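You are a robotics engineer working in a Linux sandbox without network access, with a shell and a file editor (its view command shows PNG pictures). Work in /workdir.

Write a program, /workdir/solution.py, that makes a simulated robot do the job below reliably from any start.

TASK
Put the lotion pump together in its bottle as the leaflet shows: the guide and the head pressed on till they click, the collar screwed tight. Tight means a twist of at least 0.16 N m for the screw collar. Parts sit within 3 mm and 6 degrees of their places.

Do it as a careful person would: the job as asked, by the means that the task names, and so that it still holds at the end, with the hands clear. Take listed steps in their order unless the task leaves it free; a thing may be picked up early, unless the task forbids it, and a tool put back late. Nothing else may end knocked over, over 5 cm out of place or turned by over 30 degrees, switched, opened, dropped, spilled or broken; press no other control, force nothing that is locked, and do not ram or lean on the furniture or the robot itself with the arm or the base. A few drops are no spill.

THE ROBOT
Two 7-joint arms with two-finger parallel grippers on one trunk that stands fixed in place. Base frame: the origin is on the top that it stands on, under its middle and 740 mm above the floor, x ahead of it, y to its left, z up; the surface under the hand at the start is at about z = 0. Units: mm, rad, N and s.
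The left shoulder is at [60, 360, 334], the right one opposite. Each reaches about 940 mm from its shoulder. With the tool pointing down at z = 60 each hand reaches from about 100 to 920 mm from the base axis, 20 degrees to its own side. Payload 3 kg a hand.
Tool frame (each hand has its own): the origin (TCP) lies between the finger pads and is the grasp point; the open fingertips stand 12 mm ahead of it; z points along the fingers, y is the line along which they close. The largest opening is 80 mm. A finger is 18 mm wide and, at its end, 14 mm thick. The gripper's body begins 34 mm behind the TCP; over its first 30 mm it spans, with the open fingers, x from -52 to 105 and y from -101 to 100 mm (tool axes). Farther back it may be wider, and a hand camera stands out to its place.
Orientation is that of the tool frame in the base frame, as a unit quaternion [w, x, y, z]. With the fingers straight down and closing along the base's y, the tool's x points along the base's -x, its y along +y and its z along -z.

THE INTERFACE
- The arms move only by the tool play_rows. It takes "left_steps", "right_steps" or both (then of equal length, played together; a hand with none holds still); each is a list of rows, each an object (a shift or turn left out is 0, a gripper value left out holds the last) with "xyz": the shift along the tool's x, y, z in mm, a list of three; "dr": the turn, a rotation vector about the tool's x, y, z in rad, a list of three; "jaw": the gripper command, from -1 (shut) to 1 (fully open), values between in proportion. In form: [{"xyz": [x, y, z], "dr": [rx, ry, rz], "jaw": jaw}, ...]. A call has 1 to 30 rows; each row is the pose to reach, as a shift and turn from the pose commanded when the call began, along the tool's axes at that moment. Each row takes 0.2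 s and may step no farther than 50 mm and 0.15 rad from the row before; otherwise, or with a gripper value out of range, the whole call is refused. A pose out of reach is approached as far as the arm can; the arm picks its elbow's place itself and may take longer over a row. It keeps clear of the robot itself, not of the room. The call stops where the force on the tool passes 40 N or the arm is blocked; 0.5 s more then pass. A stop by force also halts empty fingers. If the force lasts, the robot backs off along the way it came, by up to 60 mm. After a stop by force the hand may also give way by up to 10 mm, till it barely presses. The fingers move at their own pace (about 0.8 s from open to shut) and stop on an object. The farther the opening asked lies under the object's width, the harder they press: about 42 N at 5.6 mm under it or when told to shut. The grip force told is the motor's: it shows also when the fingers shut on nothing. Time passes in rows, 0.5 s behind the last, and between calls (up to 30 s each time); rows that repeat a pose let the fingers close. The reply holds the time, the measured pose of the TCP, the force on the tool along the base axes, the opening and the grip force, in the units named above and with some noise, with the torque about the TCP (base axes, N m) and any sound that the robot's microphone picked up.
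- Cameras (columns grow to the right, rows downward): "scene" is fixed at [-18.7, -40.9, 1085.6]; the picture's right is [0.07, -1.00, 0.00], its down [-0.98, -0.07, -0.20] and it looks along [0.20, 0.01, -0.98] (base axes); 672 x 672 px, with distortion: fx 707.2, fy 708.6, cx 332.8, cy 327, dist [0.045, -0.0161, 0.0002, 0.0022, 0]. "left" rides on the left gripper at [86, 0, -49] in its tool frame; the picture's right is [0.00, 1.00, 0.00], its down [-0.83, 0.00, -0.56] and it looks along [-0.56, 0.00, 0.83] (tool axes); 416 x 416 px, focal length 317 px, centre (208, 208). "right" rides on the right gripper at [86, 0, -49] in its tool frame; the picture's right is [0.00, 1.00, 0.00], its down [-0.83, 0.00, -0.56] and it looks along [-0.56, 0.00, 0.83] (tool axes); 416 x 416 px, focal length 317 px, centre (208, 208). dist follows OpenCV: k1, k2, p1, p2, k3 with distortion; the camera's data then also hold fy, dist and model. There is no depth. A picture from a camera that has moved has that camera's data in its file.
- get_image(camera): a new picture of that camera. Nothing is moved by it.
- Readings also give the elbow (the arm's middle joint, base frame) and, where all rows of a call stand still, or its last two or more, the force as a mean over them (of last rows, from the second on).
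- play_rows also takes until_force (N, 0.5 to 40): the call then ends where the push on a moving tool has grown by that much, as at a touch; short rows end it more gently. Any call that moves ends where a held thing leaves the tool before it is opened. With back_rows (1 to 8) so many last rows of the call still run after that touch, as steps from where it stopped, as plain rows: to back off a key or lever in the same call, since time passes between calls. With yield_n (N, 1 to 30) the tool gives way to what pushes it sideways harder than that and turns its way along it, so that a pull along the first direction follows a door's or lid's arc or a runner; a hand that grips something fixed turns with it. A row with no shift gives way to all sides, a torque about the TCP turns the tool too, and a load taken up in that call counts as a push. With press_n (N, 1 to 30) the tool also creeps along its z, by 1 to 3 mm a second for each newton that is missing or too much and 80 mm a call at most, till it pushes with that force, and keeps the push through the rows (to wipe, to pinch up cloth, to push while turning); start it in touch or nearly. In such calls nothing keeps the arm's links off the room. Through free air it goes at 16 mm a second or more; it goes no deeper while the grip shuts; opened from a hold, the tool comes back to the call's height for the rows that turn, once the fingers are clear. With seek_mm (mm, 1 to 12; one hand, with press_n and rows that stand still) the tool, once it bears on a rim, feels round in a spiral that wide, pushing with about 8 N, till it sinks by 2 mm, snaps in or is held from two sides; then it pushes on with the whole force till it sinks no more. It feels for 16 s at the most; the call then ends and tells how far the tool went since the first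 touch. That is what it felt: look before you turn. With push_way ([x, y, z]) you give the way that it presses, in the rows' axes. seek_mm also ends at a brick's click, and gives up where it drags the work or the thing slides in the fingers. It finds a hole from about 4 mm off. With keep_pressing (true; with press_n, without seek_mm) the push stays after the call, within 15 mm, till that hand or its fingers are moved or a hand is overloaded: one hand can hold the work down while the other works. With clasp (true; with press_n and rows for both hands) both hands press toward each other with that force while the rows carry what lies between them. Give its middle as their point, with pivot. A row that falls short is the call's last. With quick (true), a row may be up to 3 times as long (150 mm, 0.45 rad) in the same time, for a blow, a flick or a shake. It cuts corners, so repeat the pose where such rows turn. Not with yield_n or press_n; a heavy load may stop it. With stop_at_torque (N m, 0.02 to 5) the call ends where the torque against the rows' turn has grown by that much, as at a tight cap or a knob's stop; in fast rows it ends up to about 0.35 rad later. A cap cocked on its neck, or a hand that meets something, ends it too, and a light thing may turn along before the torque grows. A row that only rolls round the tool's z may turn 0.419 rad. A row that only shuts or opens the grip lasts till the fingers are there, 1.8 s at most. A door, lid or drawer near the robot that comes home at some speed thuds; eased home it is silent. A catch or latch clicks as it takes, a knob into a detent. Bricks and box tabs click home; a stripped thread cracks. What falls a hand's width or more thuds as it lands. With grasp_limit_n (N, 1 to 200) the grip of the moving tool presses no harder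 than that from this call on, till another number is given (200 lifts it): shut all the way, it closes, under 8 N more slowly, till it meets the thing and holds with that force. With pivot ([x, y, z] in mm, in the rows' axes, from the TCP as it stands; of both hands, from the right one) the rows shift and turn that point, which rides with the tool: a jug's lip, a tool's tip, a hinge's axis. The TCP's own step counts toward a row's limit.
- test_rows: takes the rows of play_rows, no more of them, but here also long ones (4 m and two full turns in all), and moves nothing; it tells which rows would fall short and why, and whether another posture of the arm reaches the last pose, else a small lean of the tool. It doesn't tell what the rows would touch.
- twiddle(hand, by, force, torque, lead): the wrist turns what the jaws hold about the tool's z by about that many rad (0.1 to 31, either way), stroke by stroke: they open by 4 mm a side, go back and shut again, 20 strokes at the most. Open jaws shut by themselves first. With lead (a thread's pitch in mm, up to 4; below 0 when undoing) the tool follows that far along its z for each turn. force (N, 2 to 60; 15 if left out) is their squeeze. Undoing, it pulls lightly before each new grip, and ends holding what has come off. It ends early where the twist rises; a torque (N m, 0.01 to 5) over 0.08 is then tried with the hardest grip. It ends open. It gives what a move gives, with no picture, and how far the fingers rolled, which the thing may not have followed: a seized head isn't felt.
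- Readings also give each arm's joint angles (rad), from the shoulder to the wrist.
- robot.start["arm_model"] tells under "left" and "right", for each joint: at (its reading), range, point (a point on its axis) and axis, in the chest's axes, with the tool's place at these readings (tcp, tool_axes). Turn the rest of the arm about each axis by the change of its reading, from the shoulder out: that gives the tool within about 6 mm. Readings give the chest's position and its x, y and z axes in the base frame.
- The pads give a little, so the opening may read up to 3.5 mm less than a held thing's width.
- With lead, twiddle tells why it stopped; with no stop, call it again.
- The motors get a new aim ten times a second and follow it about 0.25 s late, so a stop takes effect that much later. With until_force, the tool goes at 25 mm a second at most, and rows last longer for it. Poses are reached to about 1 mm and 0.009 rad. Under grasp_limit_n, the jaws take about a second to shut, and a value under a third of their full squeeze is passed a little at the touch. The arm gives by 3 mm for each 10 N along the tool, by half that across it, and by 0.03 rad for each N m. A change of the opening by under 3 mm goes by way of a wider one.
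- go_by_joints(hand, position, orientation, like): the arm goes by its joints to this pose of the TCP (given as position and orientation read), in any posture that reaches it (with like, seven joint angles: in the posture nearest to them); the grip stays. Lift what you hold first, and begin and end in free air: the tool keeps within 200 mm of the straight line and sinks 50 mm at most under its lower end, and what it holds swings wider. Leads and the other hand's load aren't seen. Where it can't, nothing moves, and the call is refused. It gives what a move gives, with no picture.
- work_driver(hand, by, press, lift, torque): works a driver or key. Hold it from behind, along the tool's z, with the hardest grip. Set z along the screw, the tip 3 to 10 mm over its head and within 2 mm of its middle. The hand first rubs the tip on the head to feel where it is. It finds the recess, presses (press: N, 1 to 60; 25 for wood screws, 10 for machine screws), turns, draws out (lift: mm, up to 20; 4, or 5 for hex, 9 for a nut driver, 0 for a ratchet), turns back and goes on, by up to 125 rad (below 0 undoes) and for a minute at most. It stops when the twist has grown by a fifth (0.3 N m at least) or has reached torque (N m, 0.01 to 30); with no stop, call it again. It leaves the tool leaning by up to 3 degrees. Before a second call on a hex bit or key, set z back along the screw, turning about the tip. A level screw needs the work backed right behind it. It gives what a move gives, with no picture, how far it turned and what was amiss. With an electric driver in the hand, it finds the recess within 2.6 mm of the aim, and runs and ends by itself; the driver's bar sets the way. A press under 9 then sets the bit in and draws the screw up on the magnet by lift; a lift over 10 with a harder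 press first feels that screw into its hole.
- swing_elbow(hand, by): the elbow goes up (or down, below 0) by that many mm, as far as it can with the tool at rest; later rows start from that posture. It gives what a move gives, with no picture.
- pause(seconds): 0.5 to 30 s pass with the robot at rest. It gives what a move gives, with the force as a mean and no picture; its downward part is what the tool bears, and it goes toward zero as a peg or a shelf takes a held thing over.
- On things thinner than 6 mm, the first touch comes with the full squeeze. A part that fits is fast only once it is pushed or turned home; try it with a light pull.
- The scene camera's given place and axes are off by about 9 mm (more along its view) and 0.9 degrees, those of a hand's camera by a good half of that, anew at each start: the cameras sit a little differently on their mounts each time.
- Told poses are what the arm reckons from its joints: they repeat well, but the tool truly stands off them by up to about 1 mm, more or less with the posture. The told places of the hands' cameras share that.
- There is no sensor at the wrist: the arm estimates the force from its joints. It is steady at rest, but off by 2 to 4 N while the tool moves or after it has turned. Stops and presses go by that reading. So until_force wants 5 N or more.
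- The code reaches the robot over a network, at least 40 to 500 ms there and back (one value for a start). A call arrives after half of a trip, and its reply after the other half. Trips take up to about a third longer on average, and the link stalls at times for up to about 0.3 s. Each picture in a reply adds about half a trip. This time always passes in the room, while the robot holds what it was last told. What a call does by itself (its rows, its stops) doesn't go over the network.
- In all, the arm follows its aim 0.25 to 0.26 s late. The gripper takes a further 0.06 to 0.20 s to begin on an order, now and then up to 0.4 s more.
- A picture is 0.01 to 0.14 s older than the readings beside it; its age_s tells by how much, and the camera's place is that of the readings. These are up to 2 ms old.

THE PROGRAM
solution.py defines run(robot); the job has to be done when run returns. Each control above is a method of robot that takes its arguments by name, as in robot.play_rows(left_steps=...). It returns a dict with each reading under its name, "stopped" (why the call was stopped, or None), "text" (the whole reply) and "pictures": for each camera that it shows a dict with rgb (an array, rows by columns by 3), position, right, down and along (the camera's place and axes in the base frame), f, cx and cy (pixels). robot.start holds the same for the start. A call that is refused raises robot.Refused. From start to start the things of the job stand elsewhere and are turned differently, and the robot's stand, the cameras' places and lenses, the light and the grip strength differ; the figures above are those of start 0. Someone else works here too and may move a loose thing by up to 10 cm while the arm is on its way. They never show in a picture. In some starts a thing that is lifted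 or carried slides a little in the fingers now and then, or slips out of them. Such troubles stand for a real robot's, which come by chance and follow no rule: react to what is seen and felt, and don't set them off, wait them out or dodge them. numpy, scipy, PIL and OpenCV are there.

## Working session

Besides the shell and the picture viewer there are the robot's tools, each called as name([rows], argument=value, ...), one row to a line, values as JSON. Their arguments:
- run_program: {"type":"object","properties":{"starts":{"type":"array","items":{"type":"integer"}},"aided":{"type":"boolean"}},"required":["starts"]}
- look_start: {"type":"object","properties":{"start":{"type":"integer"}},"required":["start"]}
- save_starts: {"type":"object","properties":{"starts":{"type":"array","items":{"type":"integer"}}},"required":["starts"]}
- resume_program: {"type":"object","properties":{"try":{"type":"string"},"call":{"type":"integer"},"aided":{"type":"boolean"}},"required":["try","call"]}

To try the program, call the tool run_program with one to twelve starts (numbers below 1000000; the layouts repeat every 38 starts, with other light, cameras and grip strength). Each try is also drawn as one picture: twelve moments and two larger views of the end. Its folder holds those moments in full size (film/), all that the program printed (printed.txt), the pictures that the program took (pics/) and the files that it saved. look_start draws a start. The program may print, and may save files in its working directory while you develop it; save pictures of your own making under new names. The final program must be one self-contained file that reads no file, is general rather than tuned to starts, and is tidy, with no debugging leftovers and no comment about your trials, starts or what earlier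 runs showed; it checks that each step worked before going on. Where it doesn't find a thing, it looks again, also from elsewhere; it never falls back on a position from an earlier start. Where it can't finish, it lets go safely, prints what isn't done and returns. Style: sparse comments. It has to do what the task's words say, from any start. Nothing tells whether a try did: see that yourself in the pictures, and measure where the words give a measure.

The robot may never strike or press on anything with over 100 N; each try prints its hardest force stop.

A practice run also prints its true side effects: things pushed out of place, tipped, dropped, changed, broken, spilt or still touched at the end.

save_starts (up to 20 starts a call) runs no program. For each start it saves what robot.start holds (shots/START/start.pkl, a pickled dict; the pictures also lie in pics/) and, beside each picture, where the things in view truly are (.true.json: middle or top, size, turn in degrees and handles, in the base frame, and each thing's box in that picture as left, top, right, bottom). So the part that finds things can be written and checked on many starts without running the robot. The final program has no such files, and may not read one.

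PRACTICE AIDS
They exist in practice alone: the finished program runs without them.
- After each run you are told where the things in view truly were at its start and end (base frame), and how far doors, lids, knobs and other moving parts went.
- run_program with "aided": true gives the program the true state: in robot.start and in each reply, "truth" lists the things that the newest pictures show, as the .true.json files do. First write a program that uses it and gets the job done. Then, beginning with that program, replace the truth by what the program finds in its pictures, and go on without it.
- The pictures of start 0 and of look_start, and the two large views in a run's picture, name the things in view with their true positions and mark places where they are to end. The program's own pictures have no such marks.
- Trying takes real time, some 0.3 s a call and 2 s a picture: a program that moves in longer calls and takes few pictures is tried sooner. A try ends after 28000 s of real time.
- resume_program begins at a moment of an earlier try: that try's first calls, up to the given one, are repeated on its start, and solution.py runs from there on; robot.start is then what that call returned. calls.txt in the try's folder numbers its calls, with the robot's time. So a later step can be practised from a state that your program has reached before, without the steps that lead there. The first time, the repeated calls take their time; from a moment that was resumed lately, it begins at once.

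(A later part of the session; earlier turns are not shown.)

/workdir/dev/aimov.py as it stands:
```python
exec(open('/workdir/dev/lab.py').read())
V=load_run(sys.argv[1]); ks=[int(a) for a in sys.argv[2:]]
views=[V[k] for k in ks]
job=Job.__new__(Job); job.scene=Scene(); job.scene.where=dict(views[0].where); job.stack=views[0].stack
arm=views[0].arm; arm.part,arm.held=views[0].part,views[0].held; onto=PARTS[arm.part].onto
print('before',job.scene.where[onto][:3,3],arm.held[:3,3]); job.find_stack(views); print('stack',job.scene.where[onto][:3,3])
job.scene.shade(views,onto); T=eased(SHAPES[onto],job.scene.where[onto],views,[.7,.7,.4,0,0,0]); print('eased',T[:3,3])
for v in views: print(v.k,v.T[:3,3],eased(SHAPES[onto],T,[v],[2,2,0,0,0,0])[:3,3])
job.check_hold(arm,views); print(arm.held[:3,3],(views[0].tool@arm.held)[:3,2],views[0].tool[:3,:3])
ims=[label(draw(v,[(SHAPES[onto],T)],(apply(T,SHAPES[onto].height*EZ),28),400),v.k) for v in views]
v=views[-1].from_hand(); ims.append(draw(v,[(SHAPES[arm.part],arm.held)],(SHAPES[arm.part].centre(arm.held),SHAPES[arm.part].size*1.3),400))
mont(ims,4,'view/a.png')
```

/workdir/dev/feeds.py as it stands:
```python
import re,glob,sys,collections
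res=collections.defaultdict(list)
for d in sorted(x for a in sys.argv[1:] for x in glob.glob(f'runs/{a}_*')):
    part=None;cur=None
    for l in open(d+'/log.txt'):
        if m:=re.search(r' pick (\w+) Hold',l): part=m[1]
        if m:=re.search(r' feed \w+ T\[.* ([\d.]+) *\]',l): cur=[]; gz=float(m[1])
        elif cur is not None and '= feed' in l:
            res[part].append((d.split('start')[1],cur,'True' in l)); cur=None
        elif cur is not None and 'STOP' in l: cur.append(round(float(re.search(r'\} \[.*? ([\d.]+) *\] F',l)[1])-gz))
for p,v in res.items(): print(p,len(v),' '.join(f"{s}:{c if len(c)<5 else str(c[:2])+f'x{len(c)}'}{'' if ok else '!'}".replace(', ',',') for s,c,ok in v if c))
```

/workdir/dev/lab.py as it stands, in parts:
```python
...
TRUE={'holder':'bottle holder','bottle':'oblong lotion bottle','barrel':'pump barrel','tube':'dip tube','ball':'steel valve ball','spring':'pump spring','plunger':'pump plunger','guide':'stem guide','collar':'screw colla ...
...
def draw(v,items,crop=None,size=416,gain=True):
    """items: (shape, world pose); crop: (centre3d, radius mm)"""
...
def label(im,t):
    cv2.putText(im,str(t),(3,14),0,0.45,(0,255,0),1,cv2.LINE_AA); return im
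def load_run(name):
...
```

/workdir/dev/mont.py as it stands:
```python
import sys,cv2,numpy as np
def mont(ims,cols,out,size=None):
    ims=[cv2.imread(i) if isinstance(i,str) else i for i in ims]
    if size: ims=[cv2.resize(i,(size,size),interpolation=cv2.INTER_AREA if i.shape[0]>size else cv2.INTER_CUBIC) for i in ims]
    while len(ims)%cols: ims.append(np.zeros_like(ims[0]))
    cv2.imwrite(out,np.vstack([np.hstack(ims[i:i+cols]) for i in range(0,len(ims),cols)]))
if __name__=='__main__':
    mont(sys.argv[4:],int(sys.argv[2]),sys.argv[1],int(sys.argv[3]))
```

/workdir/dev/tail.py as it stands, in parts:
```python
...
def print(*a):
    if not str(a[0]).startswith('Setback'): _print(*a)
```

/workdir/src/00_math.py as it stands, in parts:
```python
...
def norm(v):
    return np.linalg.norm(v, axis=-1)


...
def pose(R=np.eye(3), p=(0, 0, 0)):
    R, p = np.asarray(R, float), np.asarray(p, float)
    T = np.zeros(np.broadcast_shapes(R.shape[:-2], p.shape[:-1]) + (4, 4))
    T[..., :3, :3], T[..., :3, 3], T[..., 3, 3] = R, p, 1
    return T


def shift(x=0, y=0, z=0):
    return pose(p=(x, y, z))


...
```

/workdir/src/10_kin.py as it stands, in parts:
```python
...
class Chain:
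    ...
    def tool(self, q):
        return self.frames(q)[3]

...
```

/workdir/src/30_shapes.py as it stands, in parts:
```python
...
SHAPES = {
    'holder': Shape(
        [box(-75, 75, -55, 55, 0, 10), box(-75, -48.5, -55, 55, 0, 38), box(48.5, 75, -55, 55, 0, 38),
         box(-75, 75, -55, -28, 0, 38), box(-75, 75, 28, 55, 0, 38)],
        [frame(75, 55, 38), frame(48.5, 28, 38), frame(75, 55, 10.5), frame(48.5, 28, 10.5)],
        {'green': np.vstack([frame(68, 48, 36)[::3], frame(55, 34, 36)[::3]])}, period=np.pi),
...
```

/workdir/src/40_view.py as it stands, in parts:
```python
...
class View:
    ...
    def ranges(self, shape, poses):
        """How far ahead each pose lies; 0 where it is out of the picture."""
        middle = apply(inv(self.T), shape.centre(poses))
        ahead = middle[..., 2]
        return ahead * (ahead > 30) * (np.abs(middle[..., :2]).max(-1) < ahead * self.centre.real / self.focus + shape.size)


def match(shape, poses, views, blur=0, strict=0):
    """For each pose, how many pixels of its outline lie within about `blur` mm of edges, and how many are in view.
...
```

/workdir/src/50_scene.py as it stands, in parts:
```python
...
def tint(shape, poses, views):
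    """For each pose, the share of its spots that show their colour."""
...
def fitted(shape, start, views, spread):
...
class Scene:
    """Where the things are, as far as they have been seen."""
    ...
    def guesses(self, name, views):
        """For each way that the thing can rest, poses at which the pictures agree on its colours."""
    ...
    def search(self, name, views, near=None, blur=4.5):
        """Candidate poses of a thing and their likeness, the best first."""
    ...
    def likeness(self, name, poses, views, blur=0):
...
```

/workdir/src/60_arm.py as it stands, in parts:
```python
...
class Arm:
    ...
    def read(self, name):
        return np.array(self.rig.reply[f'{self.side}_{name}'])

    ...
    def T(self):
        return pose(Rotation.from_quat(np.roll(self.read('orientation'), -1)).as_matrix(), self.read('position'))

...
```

run_program(starts=[2,4,6,7,8,9,10,14], aided=true)

```text
start 2: the program ran to its end; ended at 632 s after 436 calls; force stops 0; side effects: none; picture: runs/037_start2/film.png
truly, at the start (base frame, mm): bottle holder middle [260.0, -120.0, 19.0], turned -90.0 degrees; oblong lotion bottle middle [364.0, 207.0, 72.0], turned 123.0 degrees; pump barrel middle [222.0, 275.0, 43.0], turned -83.0 degrees; dip tube middle [450.0, 53.0, 38.0], turned 79.0 degrees; steel valve ball middle [284.0, -455.0, 6.0], turned 73.0 degrees; pump spring middle [315.0, -368.0, 29.0], turned -86.0 degrees; pump plunger middle [398.0, -307.0, 40.0], turned -150.0 degrees; stem guide middle [420.0, -419.0, 12.0], turned -151.0 degrees; screw collar middle [146.0, -79.0, 11.0], turned 60.0 degrees; pump head middle [387.0, -108.0, 12.0], turned -23.0 degrees; lotion pump leaflet middle [562.0, -376.0, 133.0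], turned -99.0 degrees; small pump parts board middle [311.0, -331.0, 11.0], turned -88.0 degrees; large pump parts board middle [296.0, 69.0, 20.0], turned -92.0 degrees
truly, at the end (base frame, mm): bottle holder middle [260.0, -120.0, 19.0], turned -90.0 degrees; oblong lotion bottle middle [260.0, -120.0, 77.0], turned 89.0 degrees; pump barrel middle [260.0, -119.0, 117.0], turned -48.0 degrees; stem guide middle [260.0, -119.0, 161.0], turned 103.0 degrees; screw collar middle [260.0, -120.0, 139.0], turned -44.0 degrees; pump head middle [261.0, -99.0, 196.0], turned 87.0 degrees
 435  631.5 END head 1005s real 111 pics

start 4: the program ran to its end; ended at 952 s after 458 calls; force stops 0; side effects: none; picture: runs/037_start4/film.png
truly, at the start (base frame, mm): bottle holder middle [211.0, -8.0, 19.0], turned -89.0 degrees; oblong lotion bottle middle [318.0, 326.0, 75.0], turned -73.0 degrees; pump barrel middle [106.0, 133.0, 43.0], turned -111.0 degrees; dip tube middle [364.0, 56.0, 38.0], turned -56.0 degrees; steel valve ball middle [219.0, -277.0, 15.0], turned 90.0 degrees; pump spring middle [157.0, -267.0, 29.0], turned -4.0 degrees; pump plunger middle [151.0, -181.0, 40.0], turned -68.0 degrees; stem guide middle [8.0, -104.0, 9.0], turned 130.0 degrees; screw collar middle [439.0, -5.0, 11.0], turned 157.0 degrees; pump head middle [220.0, -207.0, 21.0], turned 61.0 degrees; lotion pump leaflet middle [494.0, -283.0, 133.0], turned -99.0 degrees; small pump parts board middle [245.0, -220.0, 11.0], turned -90.0 degrees; large pump parts board middle [268.0, 211.0, 20.0], turned -84.0 degrees
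truly, at the end (base frame, mm): bottle holder middle [211.0, -8.0, 19.0], turned -89.0 degrees; oblong lotion bottle middle [212.0, -9.0, 77.0], turned -90.0 degrees; pump barrel middle [211.0, -8.0, 117.0], turned -97.0 degrees; pump plunger middle [211.0, -8.0, 165.0], turned -46.0 degrees; stem guide middle [211.0, -8.0, 161.0], turned 167.0 degrees; screw collar middle [212.0, -9.0, 139.0], turned 85.0 degrees; pump head middle [212.0, -29.0, 196.0], turned -90.0 degrees
 247  472.6       TROUBLE inspect no clear way for the arm
 250  488.2       TROUBLE inspect no clear way for the arm
 273  551.3     TROUBLE hover no clear way for the arm
 275  564.7       TROUBLE hover no clear way for the arm
 277  578.1       TROUBLE hover no clear way for the arm
 279  591.8       TROUBLE hover no clear way for the arm
 452  951.4 END head 1264s real 102 pics

start 6: the program ran to its end; ended at 691 s after 430 calls; force stops 0; side effects: pump bottle on the floor; picture: runs/037_start6/film.png
truly, at the start (base frame, mm): bottle holder middle [223.0, -112.0, 19.0], turned -91.0 degrees; oblong lotion bottle middle [407.0, -120.0, 27.0], turned 175.0 degrees; pump barrel middle [406.0, 248.0, 43.0], turned 29.0 degrees; dip tube middle [196.0, 139.0, 47.0], turned -137.0 degrees; steel valve ball middle [392.0, -330.0, 15.0], turned 135.0 degrees; pump spring middle [116.0, -244.0, 20.0], turned -54.0 degrees; pump plunger middle [490.0, -116.0, 31.0], turned 115.0 degrees; stem guide middle [337.0, -151.0, 12.0], turned 157.0 degrees; screw collar middle [127.0, 156.0, 11.0], turned -94.0 degrees; pump head middle [230.0, -426.0, 12.0], turned 75.0 degrees; lotion pump leaflet middle [551.0, -372.0, 133.0], turned -84.0 degrees; small pump parts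 board middle [295.0, -320.0, 11.0], turned -90.0 degrees; large pump parts board middle [305.0, 90.0, 20.0], turned -90.0 degrees
truly, at the end (base frame, mm): bottle holder middle [223.0, -112.0, 19.0], turned -91.0 degrees; pump barrel middle [406.0, 248.0, 43.0], turned 29.0 degrees; dip tube middle [196.0, 139.0, 47.0], turned -137.0 degrees; pump spring middle [116.0, -244.0, 20.0], turned -54.0 degrees; stem guide middle [337.0, -151.0, 12.0], turned 157.0 degrees; screw collar middle [127.0, 156.0, 11.0], turned -94.0 degrees; pump head middle [230.0, -426.0, 12.0], turned 75.0 degrees; small pump parts board middle [295.0, -320.0, 11.0], turned -90.0 degrees; lotion pump leaflet middle [551.0, -382.0, 133.0], turned -83.0 degrees
 190  312.2   TROUBLE insert the bottle would not go in
 240  400.1     HEARD thud, thud, thud
 241  401.8     HEARD thud
 246  407.7     TROUBLE pick the bottle is no longer where it was seen
 330  540.9     TROUBLE pick the bottle is no longer where it was seen
1599, in fit
    if not self.released and (arm := self.fetch(name)):
                                     ~~~~~~~~~~^^^^^^
  File "solution.py", line 1707, in fetch
    return _fetch(self,name,*a)
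  File "solution.py", line 1653, in g
    try: r=f(self,*a,**k)
           ~^^^^^^^^^^^^^
  File "solution.py", line 1557, in fetch
    if not (self.stuck and name in self.scene.where or self.locate(name)):
                                                       ~~~~~~~~~~~^^^^^^
  File "solution.py", line 1659, in g
    if after: after(self,r,*a)
              ~~~~~^^^^^^^^^^^
  File "solution.py", line 1698, in <lambda>
    traced(Rig,'survey',after_survey); traced(Rig,'inspect'); traced(Rig,'locate',lambda s,r,n:log('   ',err(n,s.scene.where[n])))
                                                                                                               ~~~~~~~~~~~~~^^^
KeyError: 'bottle'

 428  690.5 END holder 882s real 155 pics

start 7: the program ran to its end; ended at 589 s after 407 calls; force stops 0; side effects: none; picture: runs/037_start7/film.png
truly, at the start (base frame, mm): bottle holder middle [215.0, 32.0, 19.0], turned -92.0 degrees; oblong lotion bottle middle [303.0, 256.0, 76.0], turned -42.0 degrees; pump barrel middle [405.0, 187.0, 43.0], turned -142.0 degrees; dip tube middle [91.0, -40.0, 38.0], turned -103.0 degrees; steel valve ball middle [319.0, 106.0, 6.0], turned -94.0 degrees; pump spring middle [371.0, -174.0, 20.0], turned -35.0 degrees; pump plunger middle [430.0, 89.0, 31.0], turned 142.0 degrees; stem guide middle [90.0, 65.0, 9.0], turned 76.0 degrees; screw collar middle [157.0, 198.0, 20.0], turned -116.0 degrees; pump head middle [211.0, -153.0, 21.0], turned -174.0 degrees; lotion pump leaflet middle [513.0, -243.0, 133.0], turned -91.0 degrees; large pump parts board middle [258.0, 261.0, 20.0], turned -94.0 degrees
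truly, at the end (base frame, mm): bottle holder middle [216.0, 32.0, 19.0], turned -95.0 degrees; oblong lotion bottle middle [216.0, 32.0, 77.0], turned -96.0 degrees; pump barrel middle [216.0, 33.0, 117.0], turned 165.0 degrees; dip tube middle [216.0, 33.0, 56.0], turned -135.0 degrees; pump plunger middle [217.0, 33.0, 165.0], turned 55.0 degrees; stem guide middle [216.0, 33.0, 161.0], turned 91.0 degrees; screw collar middle [216.0, 32.0, 139.0], turned -75.0 degrees; pump head middle [216.0, 12.0, 196.0], turned -92.0 degrees
 407  589.0 END head 927s real 95 pics

start 8: the program ran to its end; ended at 781 s after 549 calls; force stops 0; side effects: none; picture: runs/037_start8/film.png
truly, at the start (base frame, mm): bottle holder middle [331.0, 98.0, 19.0], turned 167.0 degrees; oblong lotion bottle middle [132.0, 66.0, 67.0], turned 110.0 degrees; pump barrel middle [299.0, 374.0, 52.0], turned -151.0 degrees; dip tube middle [577.0, 227.0, 38.0], turned 127.0 degrees; steel valve ball middle [447.0, 134.0, 6.0], turned 53.0 degrees; pump spring middle [263.0, -221.0, 9.0], turned 179.0 degrees; pump plunger middle [113.0, -20.0, 31.0], turned -42.0 degrees; stem guide middle [214.0, -173.0, 18.0], turned -177.0 degrees; screw collar middle [514.0, 348.0, 11.0], turned 108.0 degrees; pump head middle [100.0, -158.0, 12.0], turned -121.0 degrees; lotion pump leaflet middle [570.0, -199.0, 133.0], turned -84.0 degrees; small pump parts board middle [298.0, -111.0, 11.0], turned -92.0 degrees; large pump parts board middle [305.0, 290.0, 20.0], turned -90.0 degrees
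truly, at the end (base frame, mm): bottle holder middle [331.0, 98.0, 19.0], turned 167.0 degrees; oblong lotion bottle middle [332.0, 98.0, 77.0], turned 166.0 degrees; pump barrel middle [333.0, 98.0, 117.0], turned 127.0 degrees; pump plunger middle [333.0, 97.0, 165.0], turned -42.0 degrees; stem guide middle [333.0, 98.0, 161.0], turned -148.0 degrees; screw collar middle [332.0, 98.0, 139.0], turned -15.0 degrees; pump head middle [312.0, 102.0, 196.0], turned 167.0 degrees
 199  267.7   TROUBLE insert the bottle would not go in
 549  781.2 END head 1084s real 109 pics

start 9: the program ran to its end; ended at 767 s after 438 calls; force stops 0; side effects: none; picture: runs/037_start9/film.png
truly, at the start (base frame, mm): bottle holder middle [255.0, -21.0, 19.0], turned -86.0 degrees; oblong lotion bottle middle [432.0, 35.0, 27.0], turned -168.0 degrees; pump barrel middle [223.0, 184.0, 52.0], turned -166.0 degrees; dip tube middle [404.0, 309.0, 47.0], turned 48.0 degrees; steel valve ball middle [181.0, -210.0, 6.0], turned -158.0 degrees; pump spring middle [272.0, -227.0, 29.0], turned 46.0 degrees; pump plunger middle [391.0, -301.0, 40.0], turned 14.0 degrees; stem guide middle [319.0, -290.0, 18.0], turned 131.0 degrees; screw collar middle [79.0, 198.0, 11.0], turned 27.0 degrees; pump head middle [376.0, -34.0, 12.0], turned 121.0 degrees; lotion pump leaflet middle [544.0, -262.0, 133.0], turned -91.0 degrees; large pump parts board middle [315.0, 207.0, 20.0], turned -79.0 degrees; small pump parts board middle [295.0, -220.0, 11.0], turned -90.0 degrees
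truly, at the end (base frame, mm): bottle holder middle [255.0, -21.0, 19.0], turned -86.0 degrees; oblong lotion bottle middle [256.0, -21.0, 77.0], turned -85.0 degrees; pump barrel middle [256.0, -21.0, 117.0], turned -138.0 degrees; pump plunger middle [256.0, -21.0, 165.0], turned 49.0 degrees; stem guide middle [256.0, -21.0, 161.0], turned 157.0 degrees; screw collar middle [79.0, 198.0, 11.0], turned 27.0 degrees; pump head middle [376.0, -34.0, 12.0], turned 121.0 degrees
 169  313.4   TROUBLE insert the bottle would not go in
 429  760.7     TROUBLE pick a move fell short (out of reach)
 430  761.7   TROUBLE recover a move fell short (out of reach)
 431  762.7   TROUBLE recover a move fell short (out of reach)
 432  763.7   TROUBLE recover a move fell short (out of reach)
 433  764.7   TROUBLE recover a move fell short (out of reach)
 434  765.7   TROUBLE recover a move fell short (out of reach)
 435  766.7   TROUBLE recover a move fell short (out of reach)
Stopped because a step failed again and again. Not done: collar, head.
 435  766.7 END guide 932s real 122 pics

start 10: the program ran to its end; ended at 388 s after 219 calls; force stops 0; side effects: none; picture: runs/037_start10/film.png
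truly, at the start (base frame, mm): bottle holder middle [158.0, 29.0, 19.0], turned 178.0 degrees; oblong lotion bottle middle [386.0, 101.0, 67.0], turned -9.0 degrees; pump barrel middle [491.0, 264.0, 43.0], turned -44.0 degrees; dip tube middle [431.0, 206.0, 38.0], turned -54.0 degrees; steel valve ball middle [315.0, -213.0, 15.0], turned 160.0 degrees; pump spring middle [292.0, -278.0, 20.0], turned -68.0 degrees; pump plunger middle [245.0, -171.0, 40.0], turned 170.0 degrees; stem guide middle [360.0, -162.0, 13.0], turned 88.0 degrees; screw collar middle [304.0, 333.0, 20.0], turned 56.0 degrees; pump head middle [341.0, -49.0, 12.0], turned -62.0 degrees; lotion pump leaflet middle [500.0, -219.0, 133.0], turned -87.0 degrees; large pump parts board middle [238.0, 261.0, 20.0], turned -88.0 degrees
truly, at the end (base frame, mm): bottle holder middle [158.0, 29.0, 19.0], turned 178.0 degrees; oblong lotion bottle middle [158.0, 28.0, 77.0], turned -2.0 degrees; pump barrel middle [158.0, 28.0, 117.0], turned 44.0 degrees; dip tube middle [159.0, 28.0, 56.0], turned -100.0 degrees; steel valve ball middle [315.0, -213.0, 15.0], turned 160.0 degrees; pump spring middle [292.0, -278.0, 20.0], turned -68.0 degrees; pump plunger middle [245.0, -171.0, 40.0], turned 170.0 degrees; stem guide middle [360.0, -162.0, 13.0], turned 88.0 degrees; screw collar middle [304.0, 333.0, 20.0], turned 56.0 degrees; pump head middle [341.0, -49.0, 12.0], turned -62.0 degrees; small pump parts board middle [238.0, -153.0, 11.0], turned -91.0 degrees; lotion pump leaflet middle [500.0, -219.0, 133.0], turned -87.0 degrees
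e 1599, in fit
    if not self.released and (arm := self.fetch(name)):
                                     ~~~~~~~~~~^^^^^^
  File "solution.py", line 1707, in fetch
    return _fetch(self,name,*a)
  File "solution.py", line 1653, in g
    try: r=f(self,*a,**k)
           ~^^^^^^^^^^^^^
  File "solution.py", line 1557, in fetch
    if not (self.stuck and name in self.scene.where or self.locate(name)):
                                                       ~~~~~~~~~~~^^^^^^
  File "solution.py", line 1659, in g
    if after: after(self,r,*a)
              ~~~~~^^^^^^^^^^^
  File "solution.py", line 1698, in <lambda>
    traced(Rig,'survey',after_survey); traced(Rig,'inspect'); traced(Rig,'locate',lambda s,r,n:log('   ',err(n,s.scene.where[n])))
                                                                                                               ~~~~~~~~~~~~~^^^
KeyError: 'ball'

 219  387.1 END tube 470s real 76 pics

start 14: the program ran to its end; ended at 252 s after 157 calls; force stops 0; side effects: none; picture: runs/037_start14/film.png
truly, at the start (base frame, mm): bottle holder middle [221.0, -28.0, 19.0], turned -40.0 degrees; oblong lotion bottle middle [377.0, 373.0, 67.0], turned -35.0 degrees; pump barrel middle [108.0, 216.0, 43.0], turned -28.0 degrees; dip tube middle [245.0, 323.0, 7.0], turned -6.0 degrees; steel valve ball middle [349.0, -21.0, 6.0], turned 118.0 degrees; pump spring middle [254.0, -264.0, 29.0], turned -144.0 degrees; pump plunger middle [149.0, -176.0, 8.0], turned 94.0 degrees; stem guide middle [344.0, -359.0, 9.0], turned 30.0 degrees; screw collar middle [216.0, 216.0, 20.0], turned 100.0 degrees; pump head middle [299.0, -160.0, 21.0], turned -14.0 degrees; lotion pump leaflet middle [531.0, -289.0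, 133.0], turned -95.0 degrees; large pump parts board middle [315.0, 178.0, 20.0], turned -92.0 degrees; small pump parts board middle [294.0, -223.0, 11.0], turned -87.0 degrees
truly, at the end (base frame, mm): bottle holder middle [221.0, -28.0, 19.0], turned -40.0 degrees; oblong lotion bottle middle [222.0, -28.0, 77.0], turned -40.0 degrees; pump barrel middle [222.0, -28.0, 117.0], turned 47.0 degrees; dip tube middle [245.0, 323.0, 7.0], turned -6.0 degrees; pump plunger middle [149.0, -176.0, 8.0], turned 94.0 degrees; screw collar middle [216.0, 216.0, 20.0], turned 100.0 degrees; pump head middle [299.0, -160.0, 21.0], turned -14.0 degrees; large pump parts board middle [315.0, 178.0, 20.0], turned -92.0 degrees
 120  201.8   TROUBLE fetch there is no way to take the tube
 125  209.0   TROUBLE fetch there is no way to take the tube
 131  217.1   TROUBLE fetch there is no way to take the tube
 138  226.2   TROUBLE fetch there is no way to take the tube
 144  234.4   TROUBLE fetch there is no way to take the tube
 151  243.5   TROUBLE fetch there is no way to take the tube
 157  252.0   TROUBLE fetch there is no way to take the tube
Stopped because a step failed again and again. Not done: tube, ball, spring, plunger, guide, collar, head.
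 157  252.0 END barrel 326s real 48 pics
```

```bash
cd /workdir && python3 dev/feeds.py 037 036; for s in 6 8 9; do grep "pick bottle\|bottle err\|set_down" runs/037_start$s/log.txt | cut -c1-170 | head -9; done; grep -B8 -A3 "HEARD thud" runs/037_start6/log.txt | head -14| cut -c1-200; grep -B7 -m1 "TROUBLE pick" runs/037_start9/log.txt | cut -c1-260; grep "pick collar" runs/037_start9/log.txt
```

```text
bottle 12 12:[0] 4:[1] 8:[30,31]x13! 8:[25,25]x13! 8:[27,26]x13!
barrel 9 14:[1] 2:[3] 9:[2]
tube 8 
ball 7 
spring 7 9:[2]
plunger 7 
guide 7 
collar 6 12:[4] 3:[14] 4:[13,13]
head 6 12:[5] 3:[4] 2:[7] 4:[5] 7:[5] 8:[4]
  40   52.3     bottle T[413.3 -54.1  30.2]tilt91.6 bottle err[1.7 0.7 1.6] z[0.0, 54.0] age1
  44   81.9       bottle err[ 2.3 -0.6  0.1] z[0.0, 54.0] age0
  44   81.9   pick bottle Hold(2.7,left,w35,at[ -3.    5.2 132. ],z[0.46, -0.8, -0.38])
  62  108.6       bottle err[ 0.3 -0.6  2.9] z[54.0, 189.0] age0 | holder err[0.7 0.2 1.1] z[0.0, 38.0] age0 held T[119.7   0.   56.2]tilt112.5
 101  176.5       bottle err[5.2 2.7 3.2] z[51.0, 192.0] age0 | holder err[0.7 0.2 1.1] z[0.0, 38.0] age0 held T[119.7   0.   56.2]tilt112.5
 150  261.3       bottle err[15.6  8.7  1.1] z[46.0, 200.0] age0 | holder err[1.  0.2 1.1] z[0.0, 38.0] age0 held T[119.7   0.   56.2]tilt112.5
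 237  391.8       bottle err[ -20.  -492.  -386.1] z[353.0, 522.0] age0
 237  391.8   pick bottle Hold(1.5,left,w35,at[  0.    0.  125.3],z[-0.0, -0.92, -0.38])
 248  411.0   set_down left arr(36, 4, 4)
  45   66.0     bottle T[130.8  66.8   1.1]tilt1.2 bottle err[-0.2  0.3  0.7] z[0.0, 134.0] age1
  49   95.9       bottle err[-0.1 -0.2  0.3] z[0.0, 134.0] age0
  49   95.9   pick bottle Hold(0.7,right,w35,at[  0.    0.  126.7],z[-0.19, -0.33, -0.92])
  66  117.5       bottle err[1.4 0.3 2.2] z[56.0, 190.0] age0 | holder err[ 0.7 -0.5  0.9] z[0.0, 38.0] age0 held T[-48.7  -0.6 117.3]tilt157.3
 112  167.7       bottle err[ 0.6  0.4 -2. ] z[53.0, 188.0] age0 | holder err[ 0.7 -0.4  1. ] z[0.0, 38.0] age0 held T[-50.1  -0.4 122.3]tilt157.7
 159  220.3       bottle err[ 1.4  1.5 -0.9] z[59.0, 193.0] age0 | holder err[ 0.6 -0.7  0.4] z[0.0, 38.0] age0 held T[-50.   -0.1 121.6]tilt157.2
 200  269.3   set_down right arr(36, 4, 4)
 210  281.8       bottle err[-0.3 -0.4  0.4] z[0.0, 134.0] age0
 210  281.8   pick bottle Hold(0.7,right,w35,at[  0.    0.  126.7],z[0.33, -0.19, -0.92])
  40   64.0     bottle T[417.8  99.4  28.2]tilt90.1 bottle err[-3.   1.8  1.1] z[0.0, 54.0] age1
  44   94.8       bottle err[-2.5  2.1  0.3] z[0.0, 54.0] age0
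  44   94.8   pick bottle Hold(2.3,right,w35,at[ -2.6   9.7 133.3],z[0.26, -0.97, -0.0])
  59  119.4       bottle err[ 0.5  0.3 -0.5] z[58.0, 192.0] age0 | holder err[0.1 0.  1.4] z[0.0, 38.0] age0 held T[-133.9   -0.     9.5]tilt90.0
  95  189.1       bottle err[3.2 1.5 5.8] z[51.0, 188.0] age0 | holder err[-0.  -0.   1.1] z[0.0, 38.0] age0 held T[-133.9   -0.     9.5]tilt90.0
 135  257.1       bottle err[6.9 2.8 5. ] z[47.0, 188.0] age0 | holder err[-0.1 -0.1  0.4] z[0.0, 38.0] age0 held T[-133.9   -0.     9.5]tilt90.0
 170  324.6   set_down right arr(36, 4, 4)
 184  346.7       bottle err[-0.1  0.1 -0.3] z[0.0, 134.0] age0
 184  346.7   pick bottle Hold(0.8,left,w35,at[  0.    0.  126.7],z[-0.38, 0.0, -0.92])
 237  391.8       look v82
 237  391.8     = inspect -> [0.17,T[354.2 122.1  61. ]tilt100.4]
 237  391.8   = locate -> True
 237  391.8       bottle err[ -20.  -492.  -386.1] z[353.0, 522.0] age0
 237  391.8   pick bottle Hold(1.5,left,w35,at[  0.    0.  125.3],z[-0.0, -0.92, -0.38])
 238  396.8     . go_by_joints r [ 538.1 -252.5  408.4] dq 0.094 o 79.7  
 239  398.6     . go_by_joints r [ 407.3 -589.7  487.1] dq 0.024 o 79.7  
 240  400.1     . l 1 jaw  [407.7 589.6 487.2] F [ 2.4  1.6 -2.9] M [-0.38, 0.45, -0.36] o 46.2  thud, thud, thud 
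 240  400.1     HEARD thud, thud, thud
 241  401.8     . go_by_joints l [548.4 259.1 355. ] dq 0.021 o 46.2  thud
 241  401.8     HEARD thud
 242  404.3     . go_by_joints l [361.1 -28.2  80.2] dq 0.025 o 46.2  
 243  404.3     look v83
 244  404.3     test every row is in reach
 426  750.6     . l 1 jaw  [ -0.1 171.5 134.5] F [ 0.  -0.5  0.5] M [-0.33, 0.1, 0.15] o 53.5   
 427  756.0     . go_by_joints l [-233.3  141.5  184.3] dq 0.025 o 53.5  
 427  756.0     REFUSED go_by_joints was refused (it found no way there; nothing moved)
 427  756.0     REFUSED go_by_joints was refused (it found no way there; nothing moved)
 428  758.1     . go_by_joints l [-217.    62.1  319.3] dq 0.015 o 53.5  
 428  758.1     REFUSED go_by_joints was refused (it found no way there; nothing moved)
 429  760.7     . l 8   [-176.7   40.6  441.3] F [-0.2 -2.8  1.5] M [-0.01, -0.07, 0.0] o 53.5   SHORT arm can: row 7 (row 7: the arm would meet the robot's body; short by 4.0 mm and 0.017 rad)
 429  760.7     TROUBLE pick a move fell short (out of reach)
 425  747.8   pick collar Hold(1.3,left,w42.8,at[ 0.   0.  18.7],z[-0.35, 0.61, -0.71])
```

View /workdir/runs/037_start6/film.png

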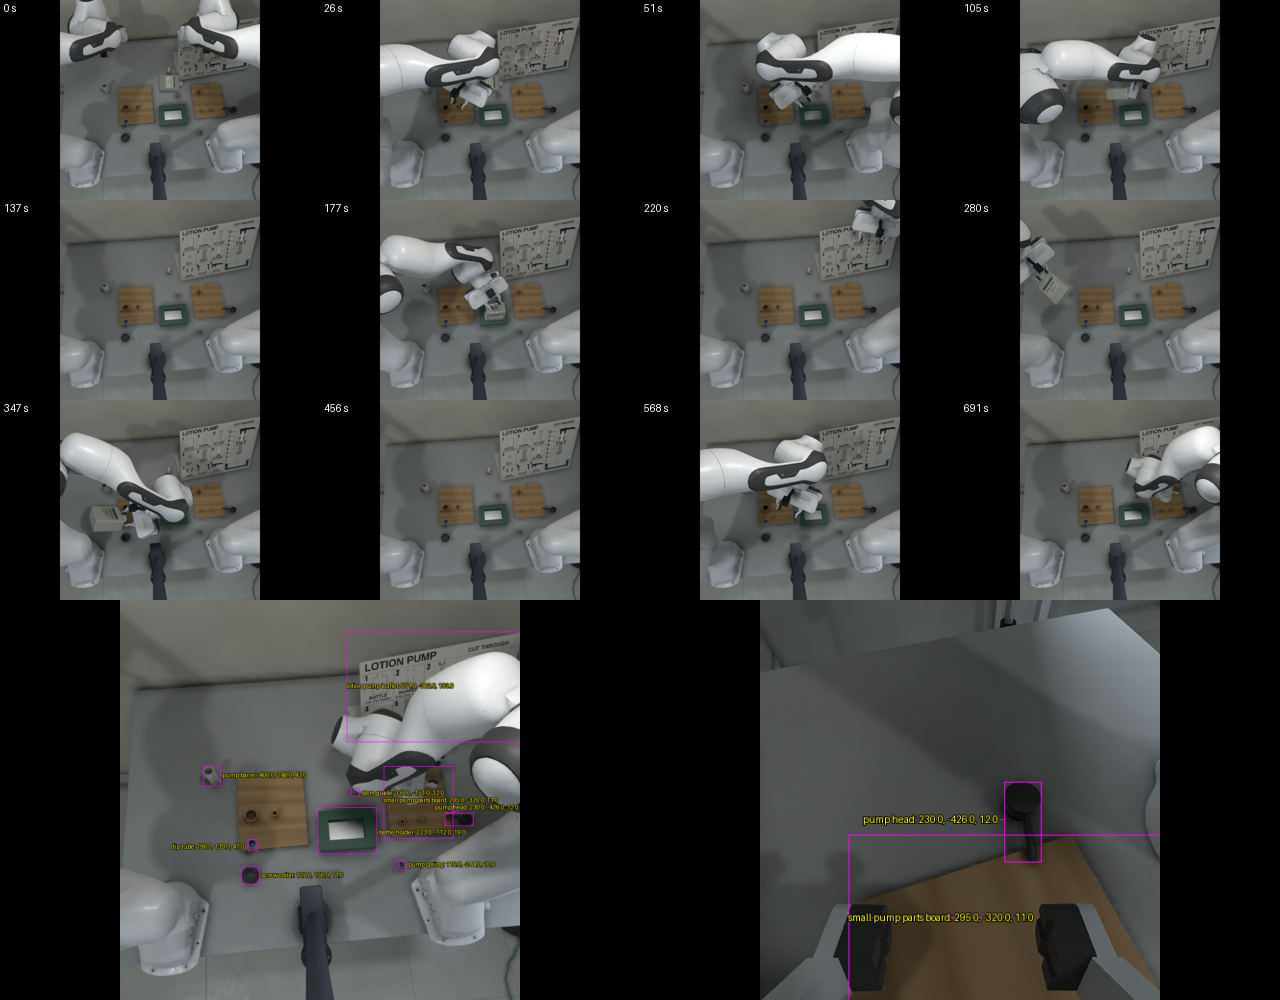

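```bash
cd /workdir && sed -n '/fetch ball/,$p' runs/037_start10/log.txt | grep "inspect\|ball T" | cut -c1-150; grep -m1 " ball T" runs/037_start10/log.txt; grep -m3 "tube T\|tube err\|= inspect.*tilt[89]" runs/037_start14/log.txt;  grep  "= inspect.*tilt[89]" runs/037_start14/log.txt | head -3; grep -B4 "TROUBLE" runs/037_start4/log.txt | cut -c1-130 | head -22; cat > /tmp/m.py <<'E'
exec(open('/workdir/dev/lab.py').read())
V=load_run('037_8'); yaw=lambda T:np.degrees(np.arctan2(T[1,0],T[0,0]))%180
for k in range(16,30):
    v=V[k]; T=v.tool@v.held if v.part else v.where['bottle']
    print(k,v.part,round(yaw(T),1),v.truth.get(TRUE['bottle'],{}).get('yaw',0)%180,round(yaw(v.where['holder']),1),v.truth.get(TRUE['holder'],{}).get('yaw'))
V=load_run('037_6'); last=None
for k,x in enumerate(V.raw):
    for t in x['truth']:
        if 'leaflet' in t['name'] and t['centre']!=last: last=t['centre']; print(k,x['n'],last)
E
python3 /tmp/m.py
```

```text
 130  234.1     inspect ball T[ 183.8 -619.2    0. ]tilt0.0
 137  243.7     = inspect -> [0.04,T[ 184.6 -640.8   -0. ]tilt0.0]
 169  294.5         ball T[ 184.4 -620.1    0. ]tilt0.0 ball err[-130.6 -407.1   -9. ] z[9.0, 21.0] age0
 169  294.5     inspect ball T[ 184.4 -620.1    0. ]tilt0.0
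 175  313.6     = inspect -> [0.04,T[ 131.3 -613.1   -0.4]tilt0.0]
 215  371.8         ball T[ 350.2 -166.1    0. ]tilt0.0 ball err[35.2 46.9 -9. ] z[9.0, 21.0] age0
 215  371.8     inspect ball T[ 350.2 -166.1    0. ]tilt0.0
 219  387.1     = inspect -> [0.00,T[ 356.  -167.3    0.1]tilt0.0]
  40   61.4     ball T[ 183.8 -619.2    0. ]tilt0.0 ball err[-131.2 -406.2   -9. ] z[9.0, 21.0] age1
  43   59.7     tube T[247.1 284.5   4.5]tilt84.1 tube err[ 2.3 -0.4  4. ] z[-10.0, 24.0] age1
 114  192.7     inspect tube T[247.1 284.5   4.5]tilt84.1
 120  201.8     = inspect -> [0.39,T[244.1 285.9   3.7]tilt85.0]
 120  201.8     = inspect -> [0.39,T[244.1 285.9   3.7]tilt85.0]
 125  209.0     = inspect -> [0.40,T[244.5 285.6   3.9]tilt85.0]
 131  217.1     = inspect -> [0.41,T[244.4 285.7   3.6]tilt85.0]
 244  468.9       . go_by_joints l [297.2  -7.9 256.3] dq 0.006 o 22.4  
 245  471.1       . go_by_joints l [  89.7 -103.4  215.4] dq 0.013 o 22.4  
 246  472.6       . go_by_joints l [  90.4 -103.4  125.9] dq 0.028 o 22.4  
 247  472.6       look v67
 247  472.6       TROUBLE inspect no clear way for the arm
--
 248  486.5   locate guide
 248  486.5     inspect guide T[   6.8 -102.6    1.6]tilt8.9
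 249  488.2       . go_by_joints l [  90.1 -103.8  125.4] dq 0.054 o 22.4  
 250  488.2       look v68
 250  488.2       TROUBLE inspect no clear way for the arm
--
 273  551.3     . l 3   [  -6.3 -114.1   69.1] F [ 0.8 -0.5  0. ] M [0.09, -0.02, 0.04] o 25.1   
 273  551.3 = fetch -> left
 273  551.3 insert left
 273  551.3   hover left arr(24, 4, 4) 62.00 arr(24,)
 273  551.3     TROUBLE hover no clear way for the arm
--
 274  563.1   . l 1   [  -9.2 -115.4   68.7] F [ 0.3 -0.9  0.3] M [0.14, -0.12, 0.22] o 25.1   
 275  564.7   . l 3   [  -8.7 -115.5  129.7] F [-0.3 -0.2 -1.4] M [0.05, -0.28, -0.09] o 25.1   
 275  564.7   set_down left arr(36, 4, 4)
 275  564.7     hover left arr(37, 4, 4) 45 arr(37,)
16 None 110.2 110.0 166.7 167.0
17 None 110.2 110.0 166.7 167.0
18 None 109.7 110.0 166.7 167.0
19 None 109.7 110.0 166.7 167.0
20 bottle 166.6 167.0 166.7 167.0
21 bottle 166.6 167.0 166.7 167.0
22 bottle 166.5 167.0 166.7 167.0
23 bottle 166.5 162.0 166.7 167.0
24 bottle 166.6 162.0 166.7 167.0
25 bottle 166.5 162.0 166.7 167.0
26 bottle 166.5 159.0 166.7 167.0
27 bottle 166.5 159.0 166.7 167.0
28 bottle 166.5 159.0 166.7 167.0
29 bottle 109.9 98.0 166.7 167.0
8 25 [551.0, -372.0, 133.0]
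20 62 [551.0, -382.0, 133.0]
```

```bash
cd /workdir && grep -m1 -A22 " feed " runs/037_start8/log.txt | grep "STOP\|feed" | cut -c1-130; python3 dev/aimov.py 037_8 20 21 22 | head -7; cat > /tmp/m.py <<'E'
exec(open('/workdir/dev/lab.py').read())
V=load_run('037_8'); ims=[]
for k in (20,22,23):
    v=V[k]; ims.append(label(draw(v,[(SHAPES['bottle'],v.tool@V[23].held),(SHAPES['holder'],V[23].where['holder'])],size=520),k))
V=load_run('037_10')
P=np.array([315,-213,15.]); c=[]
for k in range(16):
    v=V[k]
    if v.ranges(SHAPES['ball'],pose(p=P)): c.append(label(draw(v,[],(P,45),260),k))
c=(c+[0*c[0]]*8)[:8]; ims+= [np.vstack([np.hstack(c[i:i+2]),np.hstack(c[i+2:i+4])]) for i in (0,4)]
V=load_run('037_14'); v=V[len(V.raw)-1]; ims.append(draw(v,[(SHAPES['tube'],v.where['tube'])],(np.array([245,323,7.]),80),520))
mont(ims,3,'view/a.png')
E
python3 /tmp/m.py
```

```text
  68  121.0   feed right T[331.9  97.7 137.9]tilt157.3
  69  122.7     . r 21  {'until_force': 6} [332.7  98.  168.2] F [ 0.7 -2.  -0.1] M [0.16, 0.09, 0.08] o 34.5 STOP row 5 (right ha
  72  126.0     . r 22  {'until_force': 6} [331.5  98.3 168.5] F [-1.3  0.8  2.4] M [0.02, -0.2, 0.12] o 34.5 STOP row 5 (right ha
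  75  129.2     . r 22  {'until_force': 6} [331.   96.7 168.8] F [0.8 0.  0.8] M [-0.01, 0.08, 0.04] o 34.5 STOP row 4 (right hand
  78  132.7     . r 22  {'until_force': 6} [333.2  98.7 168.8] F [1.3 1.3 2. ] M [0.04, 0.11, -0.03] o 34.5 STOP row 6 (right hand
  81  135.9     . r 22  {'until_force': 6} [330.6  97.9 169.3] F [-1.6 -0.2  1.8] M [0.08, -0.23, 0.05] o 34.5 STOP row 4 (right h
  84  139.2     . r 23  {'until_force': 6} [333.5  96.6 169.1] F [ 1.1 -1.3  1.9] M [0.16, 0.01, -0.05] o 34.5 STOP row 5 (right h
  87  142.5     . r 23  {'until_force': 6} [331.3  99.4 168.6] F [-1.1  1.6  3.1] M [0.0, -0.18, 0.12] o 34.5 STOP row 5 (right ha
  90  145.7     . r 22  {'until_force': 6} [331.   95.9 168.9] F [-0.6  0.1  1.9] M [0.06, -0.19, -0.01] o 34.5 STOP row 4 (right 
before [332.06  97.53   0.59] [-48.54  -0.   117.95]
stack [331.76  97.52   0.87]
eased [331.74  97.52   0.88]
20 [290.09  56.45 259.34] [331.66  97.01   0.88]
21 [333.79  81.45 259.94] [331.81  97.84   0.88]
22 [265.19 100.35 259.94] [331.72  97.28   0.88]Traceback (most recent call last):
  File "/workdir/dev/aimov.py", line 9, in <module>
    job.check_hold(arm,views); print(arm.held[:3,3],(views[0].tool@arm.held)[:3,2],views[0].tool[:3,:3])
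    ~~~~~~~~~~~~~~^^^^^^^^^^^
  File "/workdir/src/90_job.py", line 121, in check_hold
    downs = -unit(np.outer(share, arm.T[2, :3]) + np.outer(1 - share, arm.held[:3, :3] @ arm.source[2, :3]))
                                  ^^^^^
AttributeError: 'FakeArm' object has no attribute 'T'
```

View /workdir/view/a.png

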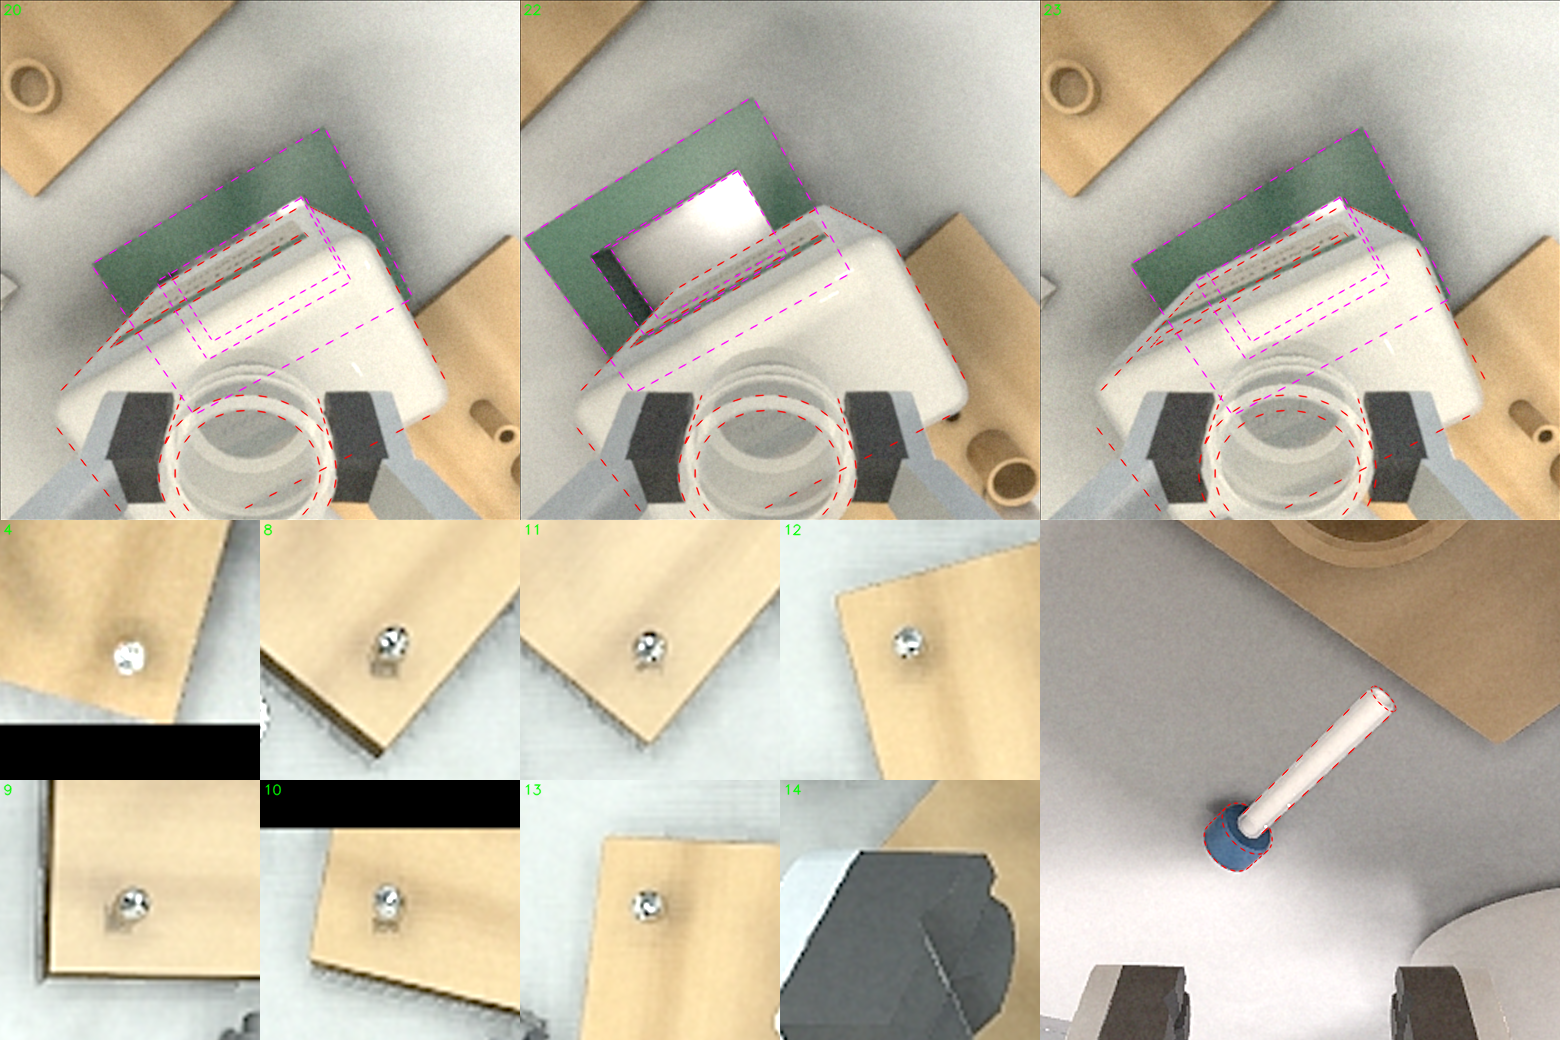

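```bash
cd /workdir && cat dev/plan.py dev/why.py; cat > /tmp/m.py <<'E'
exec(open('/workdir/dev/lab.py').read())
V=load_run('037_10'); views=[V[k] for k in range(16)]
sc=Scene(); sc.where=dict(V[16].where); del sc.where['ball']
for n,T in sc.where.items(): print(n,T[:3,3])
P,S=sc.search('ball',views); print([(p[:3,3],round(s,2)) for p,s in zip(P[:5],S)])
g=list(sc.guesses('ball',views))[0]; d=norm(g[:,:3,3]-[315,-213,9]); print(len(g),d.min(),g[d.argmin(),:3,3])
L=sc.likeness('ball',g,views,1.6); print(np.sort(L)[::-1][:25],L[d<6])
T=fitted(SHAPES['ball'],shift(315,-213,9),views,[1,1,0,0,0,0]); print(T[:3,3],sc.likeness('ball',T[None],views),tint(SHAPES['ball'],T[None],views),[np.ravel(match(SHAPES['ball'],T[None],[v])) for v in views[8:14]])
E
python3 /tmp/m.py
```

```text
exec(open('/workdir/dev/lab.py').read())
class R_:
    Refused=ZeroDivisionError
def anyhold(job,name,direct=True):
    h=None; tag=''
    if direct:
        goals,rise=job.goals(name); h=choose_hold(job,name,goals,rise+18,job.seat(name))
    for i,R in enumerate((np.eye(3),about(1,np.pi/2),about(1,-np.pi/2))):
        if not h: h=choose_hold(job,name,job.rest_goals(name,R),45); tag=f'*DOWN{i}*'
    return h,tag
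for a in sys.argv[1:]:
    s,*only=a.split(':')
    r=R_(); r.start=pickle.load(open(f'/workdir/shots/{s}/start.pkl','rb')); job=Job(r); W=job.scene.where=pickle.load(open(f'/workdir/data/ref{s}.pkl','rb')); out=[]; t=time.time()
    for name in PARTS:
        T=W[name]=job.scene.rested(name,W[name])
        if not SHAPES[name].period: W[name]=T@pose(about(2,-np.arctan2(T[2,0],T[2,1]+1e-3)))
    W0=dict(W)
    for name in PARTS:
        T=W[name]
        if not only or name in only:
            h,tag=anyhold(job,name)
            if not h:
                st=job.stack; job.scene.where,job.stack=W0,['holder']; h,tag=anyhold(job,name,False); tag+='EARLY'; job.scene.where,job.stack=W,st
            if h:
                G=h.grasp; lean=np.arctan2(G[2,0],-G[2,2])
                if only or tag or h.cost>2 or T[2,2]<.7: out.append(f"{name[:3]}{'L'*int(T[2,2]<.7)}{tag} {h.arm.side[0]}{h.width} {h.cost:.1f}/{lean:.1f}/{h.way[0]:.1f}")
            else: out.append(f'**{name} NONE**')
        W[name]=job.seat(name); job.stack.append(name)
    print(s,' '.join(out),f'{time.time()-t:.0f}s',flush=True)
exec(open('/workdir/dev/lab.py').read())
class R_:
    Refused=ZeroDivisionError
for a in sys.argv[1:]:
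    s,target=a.split(':')
    r=R_(); r.start=pickle.load(open(f'/workdir/shots/{s}/start.pkl','rb')); job=Job(r); W=job.scene.where=pickle.load(open(f'/workdir/data/ref{s}.pkl','rb'))
    for name in PARTS:
        if name==target: break
        W[name]=job.seat(name); job.stack.append(name)
    T=job.scene.rested(name,W[name])
    if not SHAPES[name].period: T=W[name]=T@pose(about(2,-np.arctan2(T[2,0],T[2,1]+1e-3)))
    print('=====',s,name,T[:3,3],T[:3,2],'holder',W['holder'][:3,3], {n:round(float(distance(placed(X,SHAPES[n].solids),apply(T,SHAPES[name].hull)).min()),1) for n,X in W.items() if n!=name and distance(placed(X,SHAPES[n].solids),apply(T,SHAPES[name].hull)).min()<60})
    goals,rise=job.goals(name); solids=ROOM+job.scene.solids([name]); below=TABLE+job.scene.solids(set(SHAPES)-set(job.stack))
    for grip in PARTS[name].grips:
        spins,G,ways,costs=grasps(name,T,solids,shift(z=500),TABLE,grip,3)
        print(grip,'grasps',len(G),'table only',len(grasps(name,T,TABLE,shift(z=500),TABLE,grip,3)[0]))
        if not len(G): continue
        tools=T@spins@G; tip=fingers(grip[0]+SPARE)
        if len(G)<8:
            for t in tools: print('   ',t[:3,3],t[:3,2],t[:3,0])
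        paths = np.stack([shift(z=lift) @ tools @ pose(p=back * ways) for lift, back in ((0, 50), (0, 22), (0, 0), (8, 0), (8, 40))], 1)
        for arm in job.arms:
            ob=job.obstacles(arm,[name])
            q,i=arm.chain.postures(tools); ok=arm.strain(q)<4; cl=arm.clearance(q,ob,tip)>0.7
            print('  ',arm.side,'ik',len(set(i)),'unstrained',len(set(i[ok])),'clear',len(set(i[ok&cl])),'path',[int((arm.plan(paths[:,:k],ob,tip)[1]<9).sum()) for k in range(1,6)],
                  'bring',int((arm.plan(raised((goals@np.unique(G,axis=0)[:,None]).reshape(-1,4,4),rise+18,rise/2,0),ob,tip,keep=3)[1]<9).sum()))
holder [158.11  27.99   0.7 ]
large board [238.07 260.37  -0.4 ]
small board [ 237.34 -153.26    1.08]
leaflet [ 404.98 -223.37    2.91]
bottle [386.73  99.94   0.23]
collar [304.91 333.33   9.11]
head [330.35 -29.2    0.99]
tube [432.08 205.6    0.03]
plunger [-66.7  -16.23  62.24]
barrel [491.29 263.59   0.12]
guide [ 350.95 -163.35   12.64]
spring [ 290.94 -277.78    0.13]
[(array([ 183.75, -619.2 ,    0.  ]), np.float64(0.08)), (array([ 183.62, -619.06,    0.  ]), np.float64(0.08)), (array([ 184.4 , -619.44,    0.  ]), np.float64(0.07)), (array([ 184.02, -619.6 ,    0.  ]), np.float64(0.06))]
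80 56.52433104425032 [ 348. -168.    0.]
[ 0.07  0.   -0.01 -0.01 -0.01 -0.01 -0.02 -0.02 -0.02 -0.02 -0.02 -0.02 -0.02 -0.02 -0.03 -0.03 -0.03 -0.03 -0.03 -0.03 -0.03 -0.03 -0.03 -0.04 -0.04] []
[ 315. -213.    9.] [0.] [0.] [array([0., 0.]), array([0., 0.]), array([0., 0.]), array([0., 0.]), array([0., 0.]), array([0., 0.])]
```

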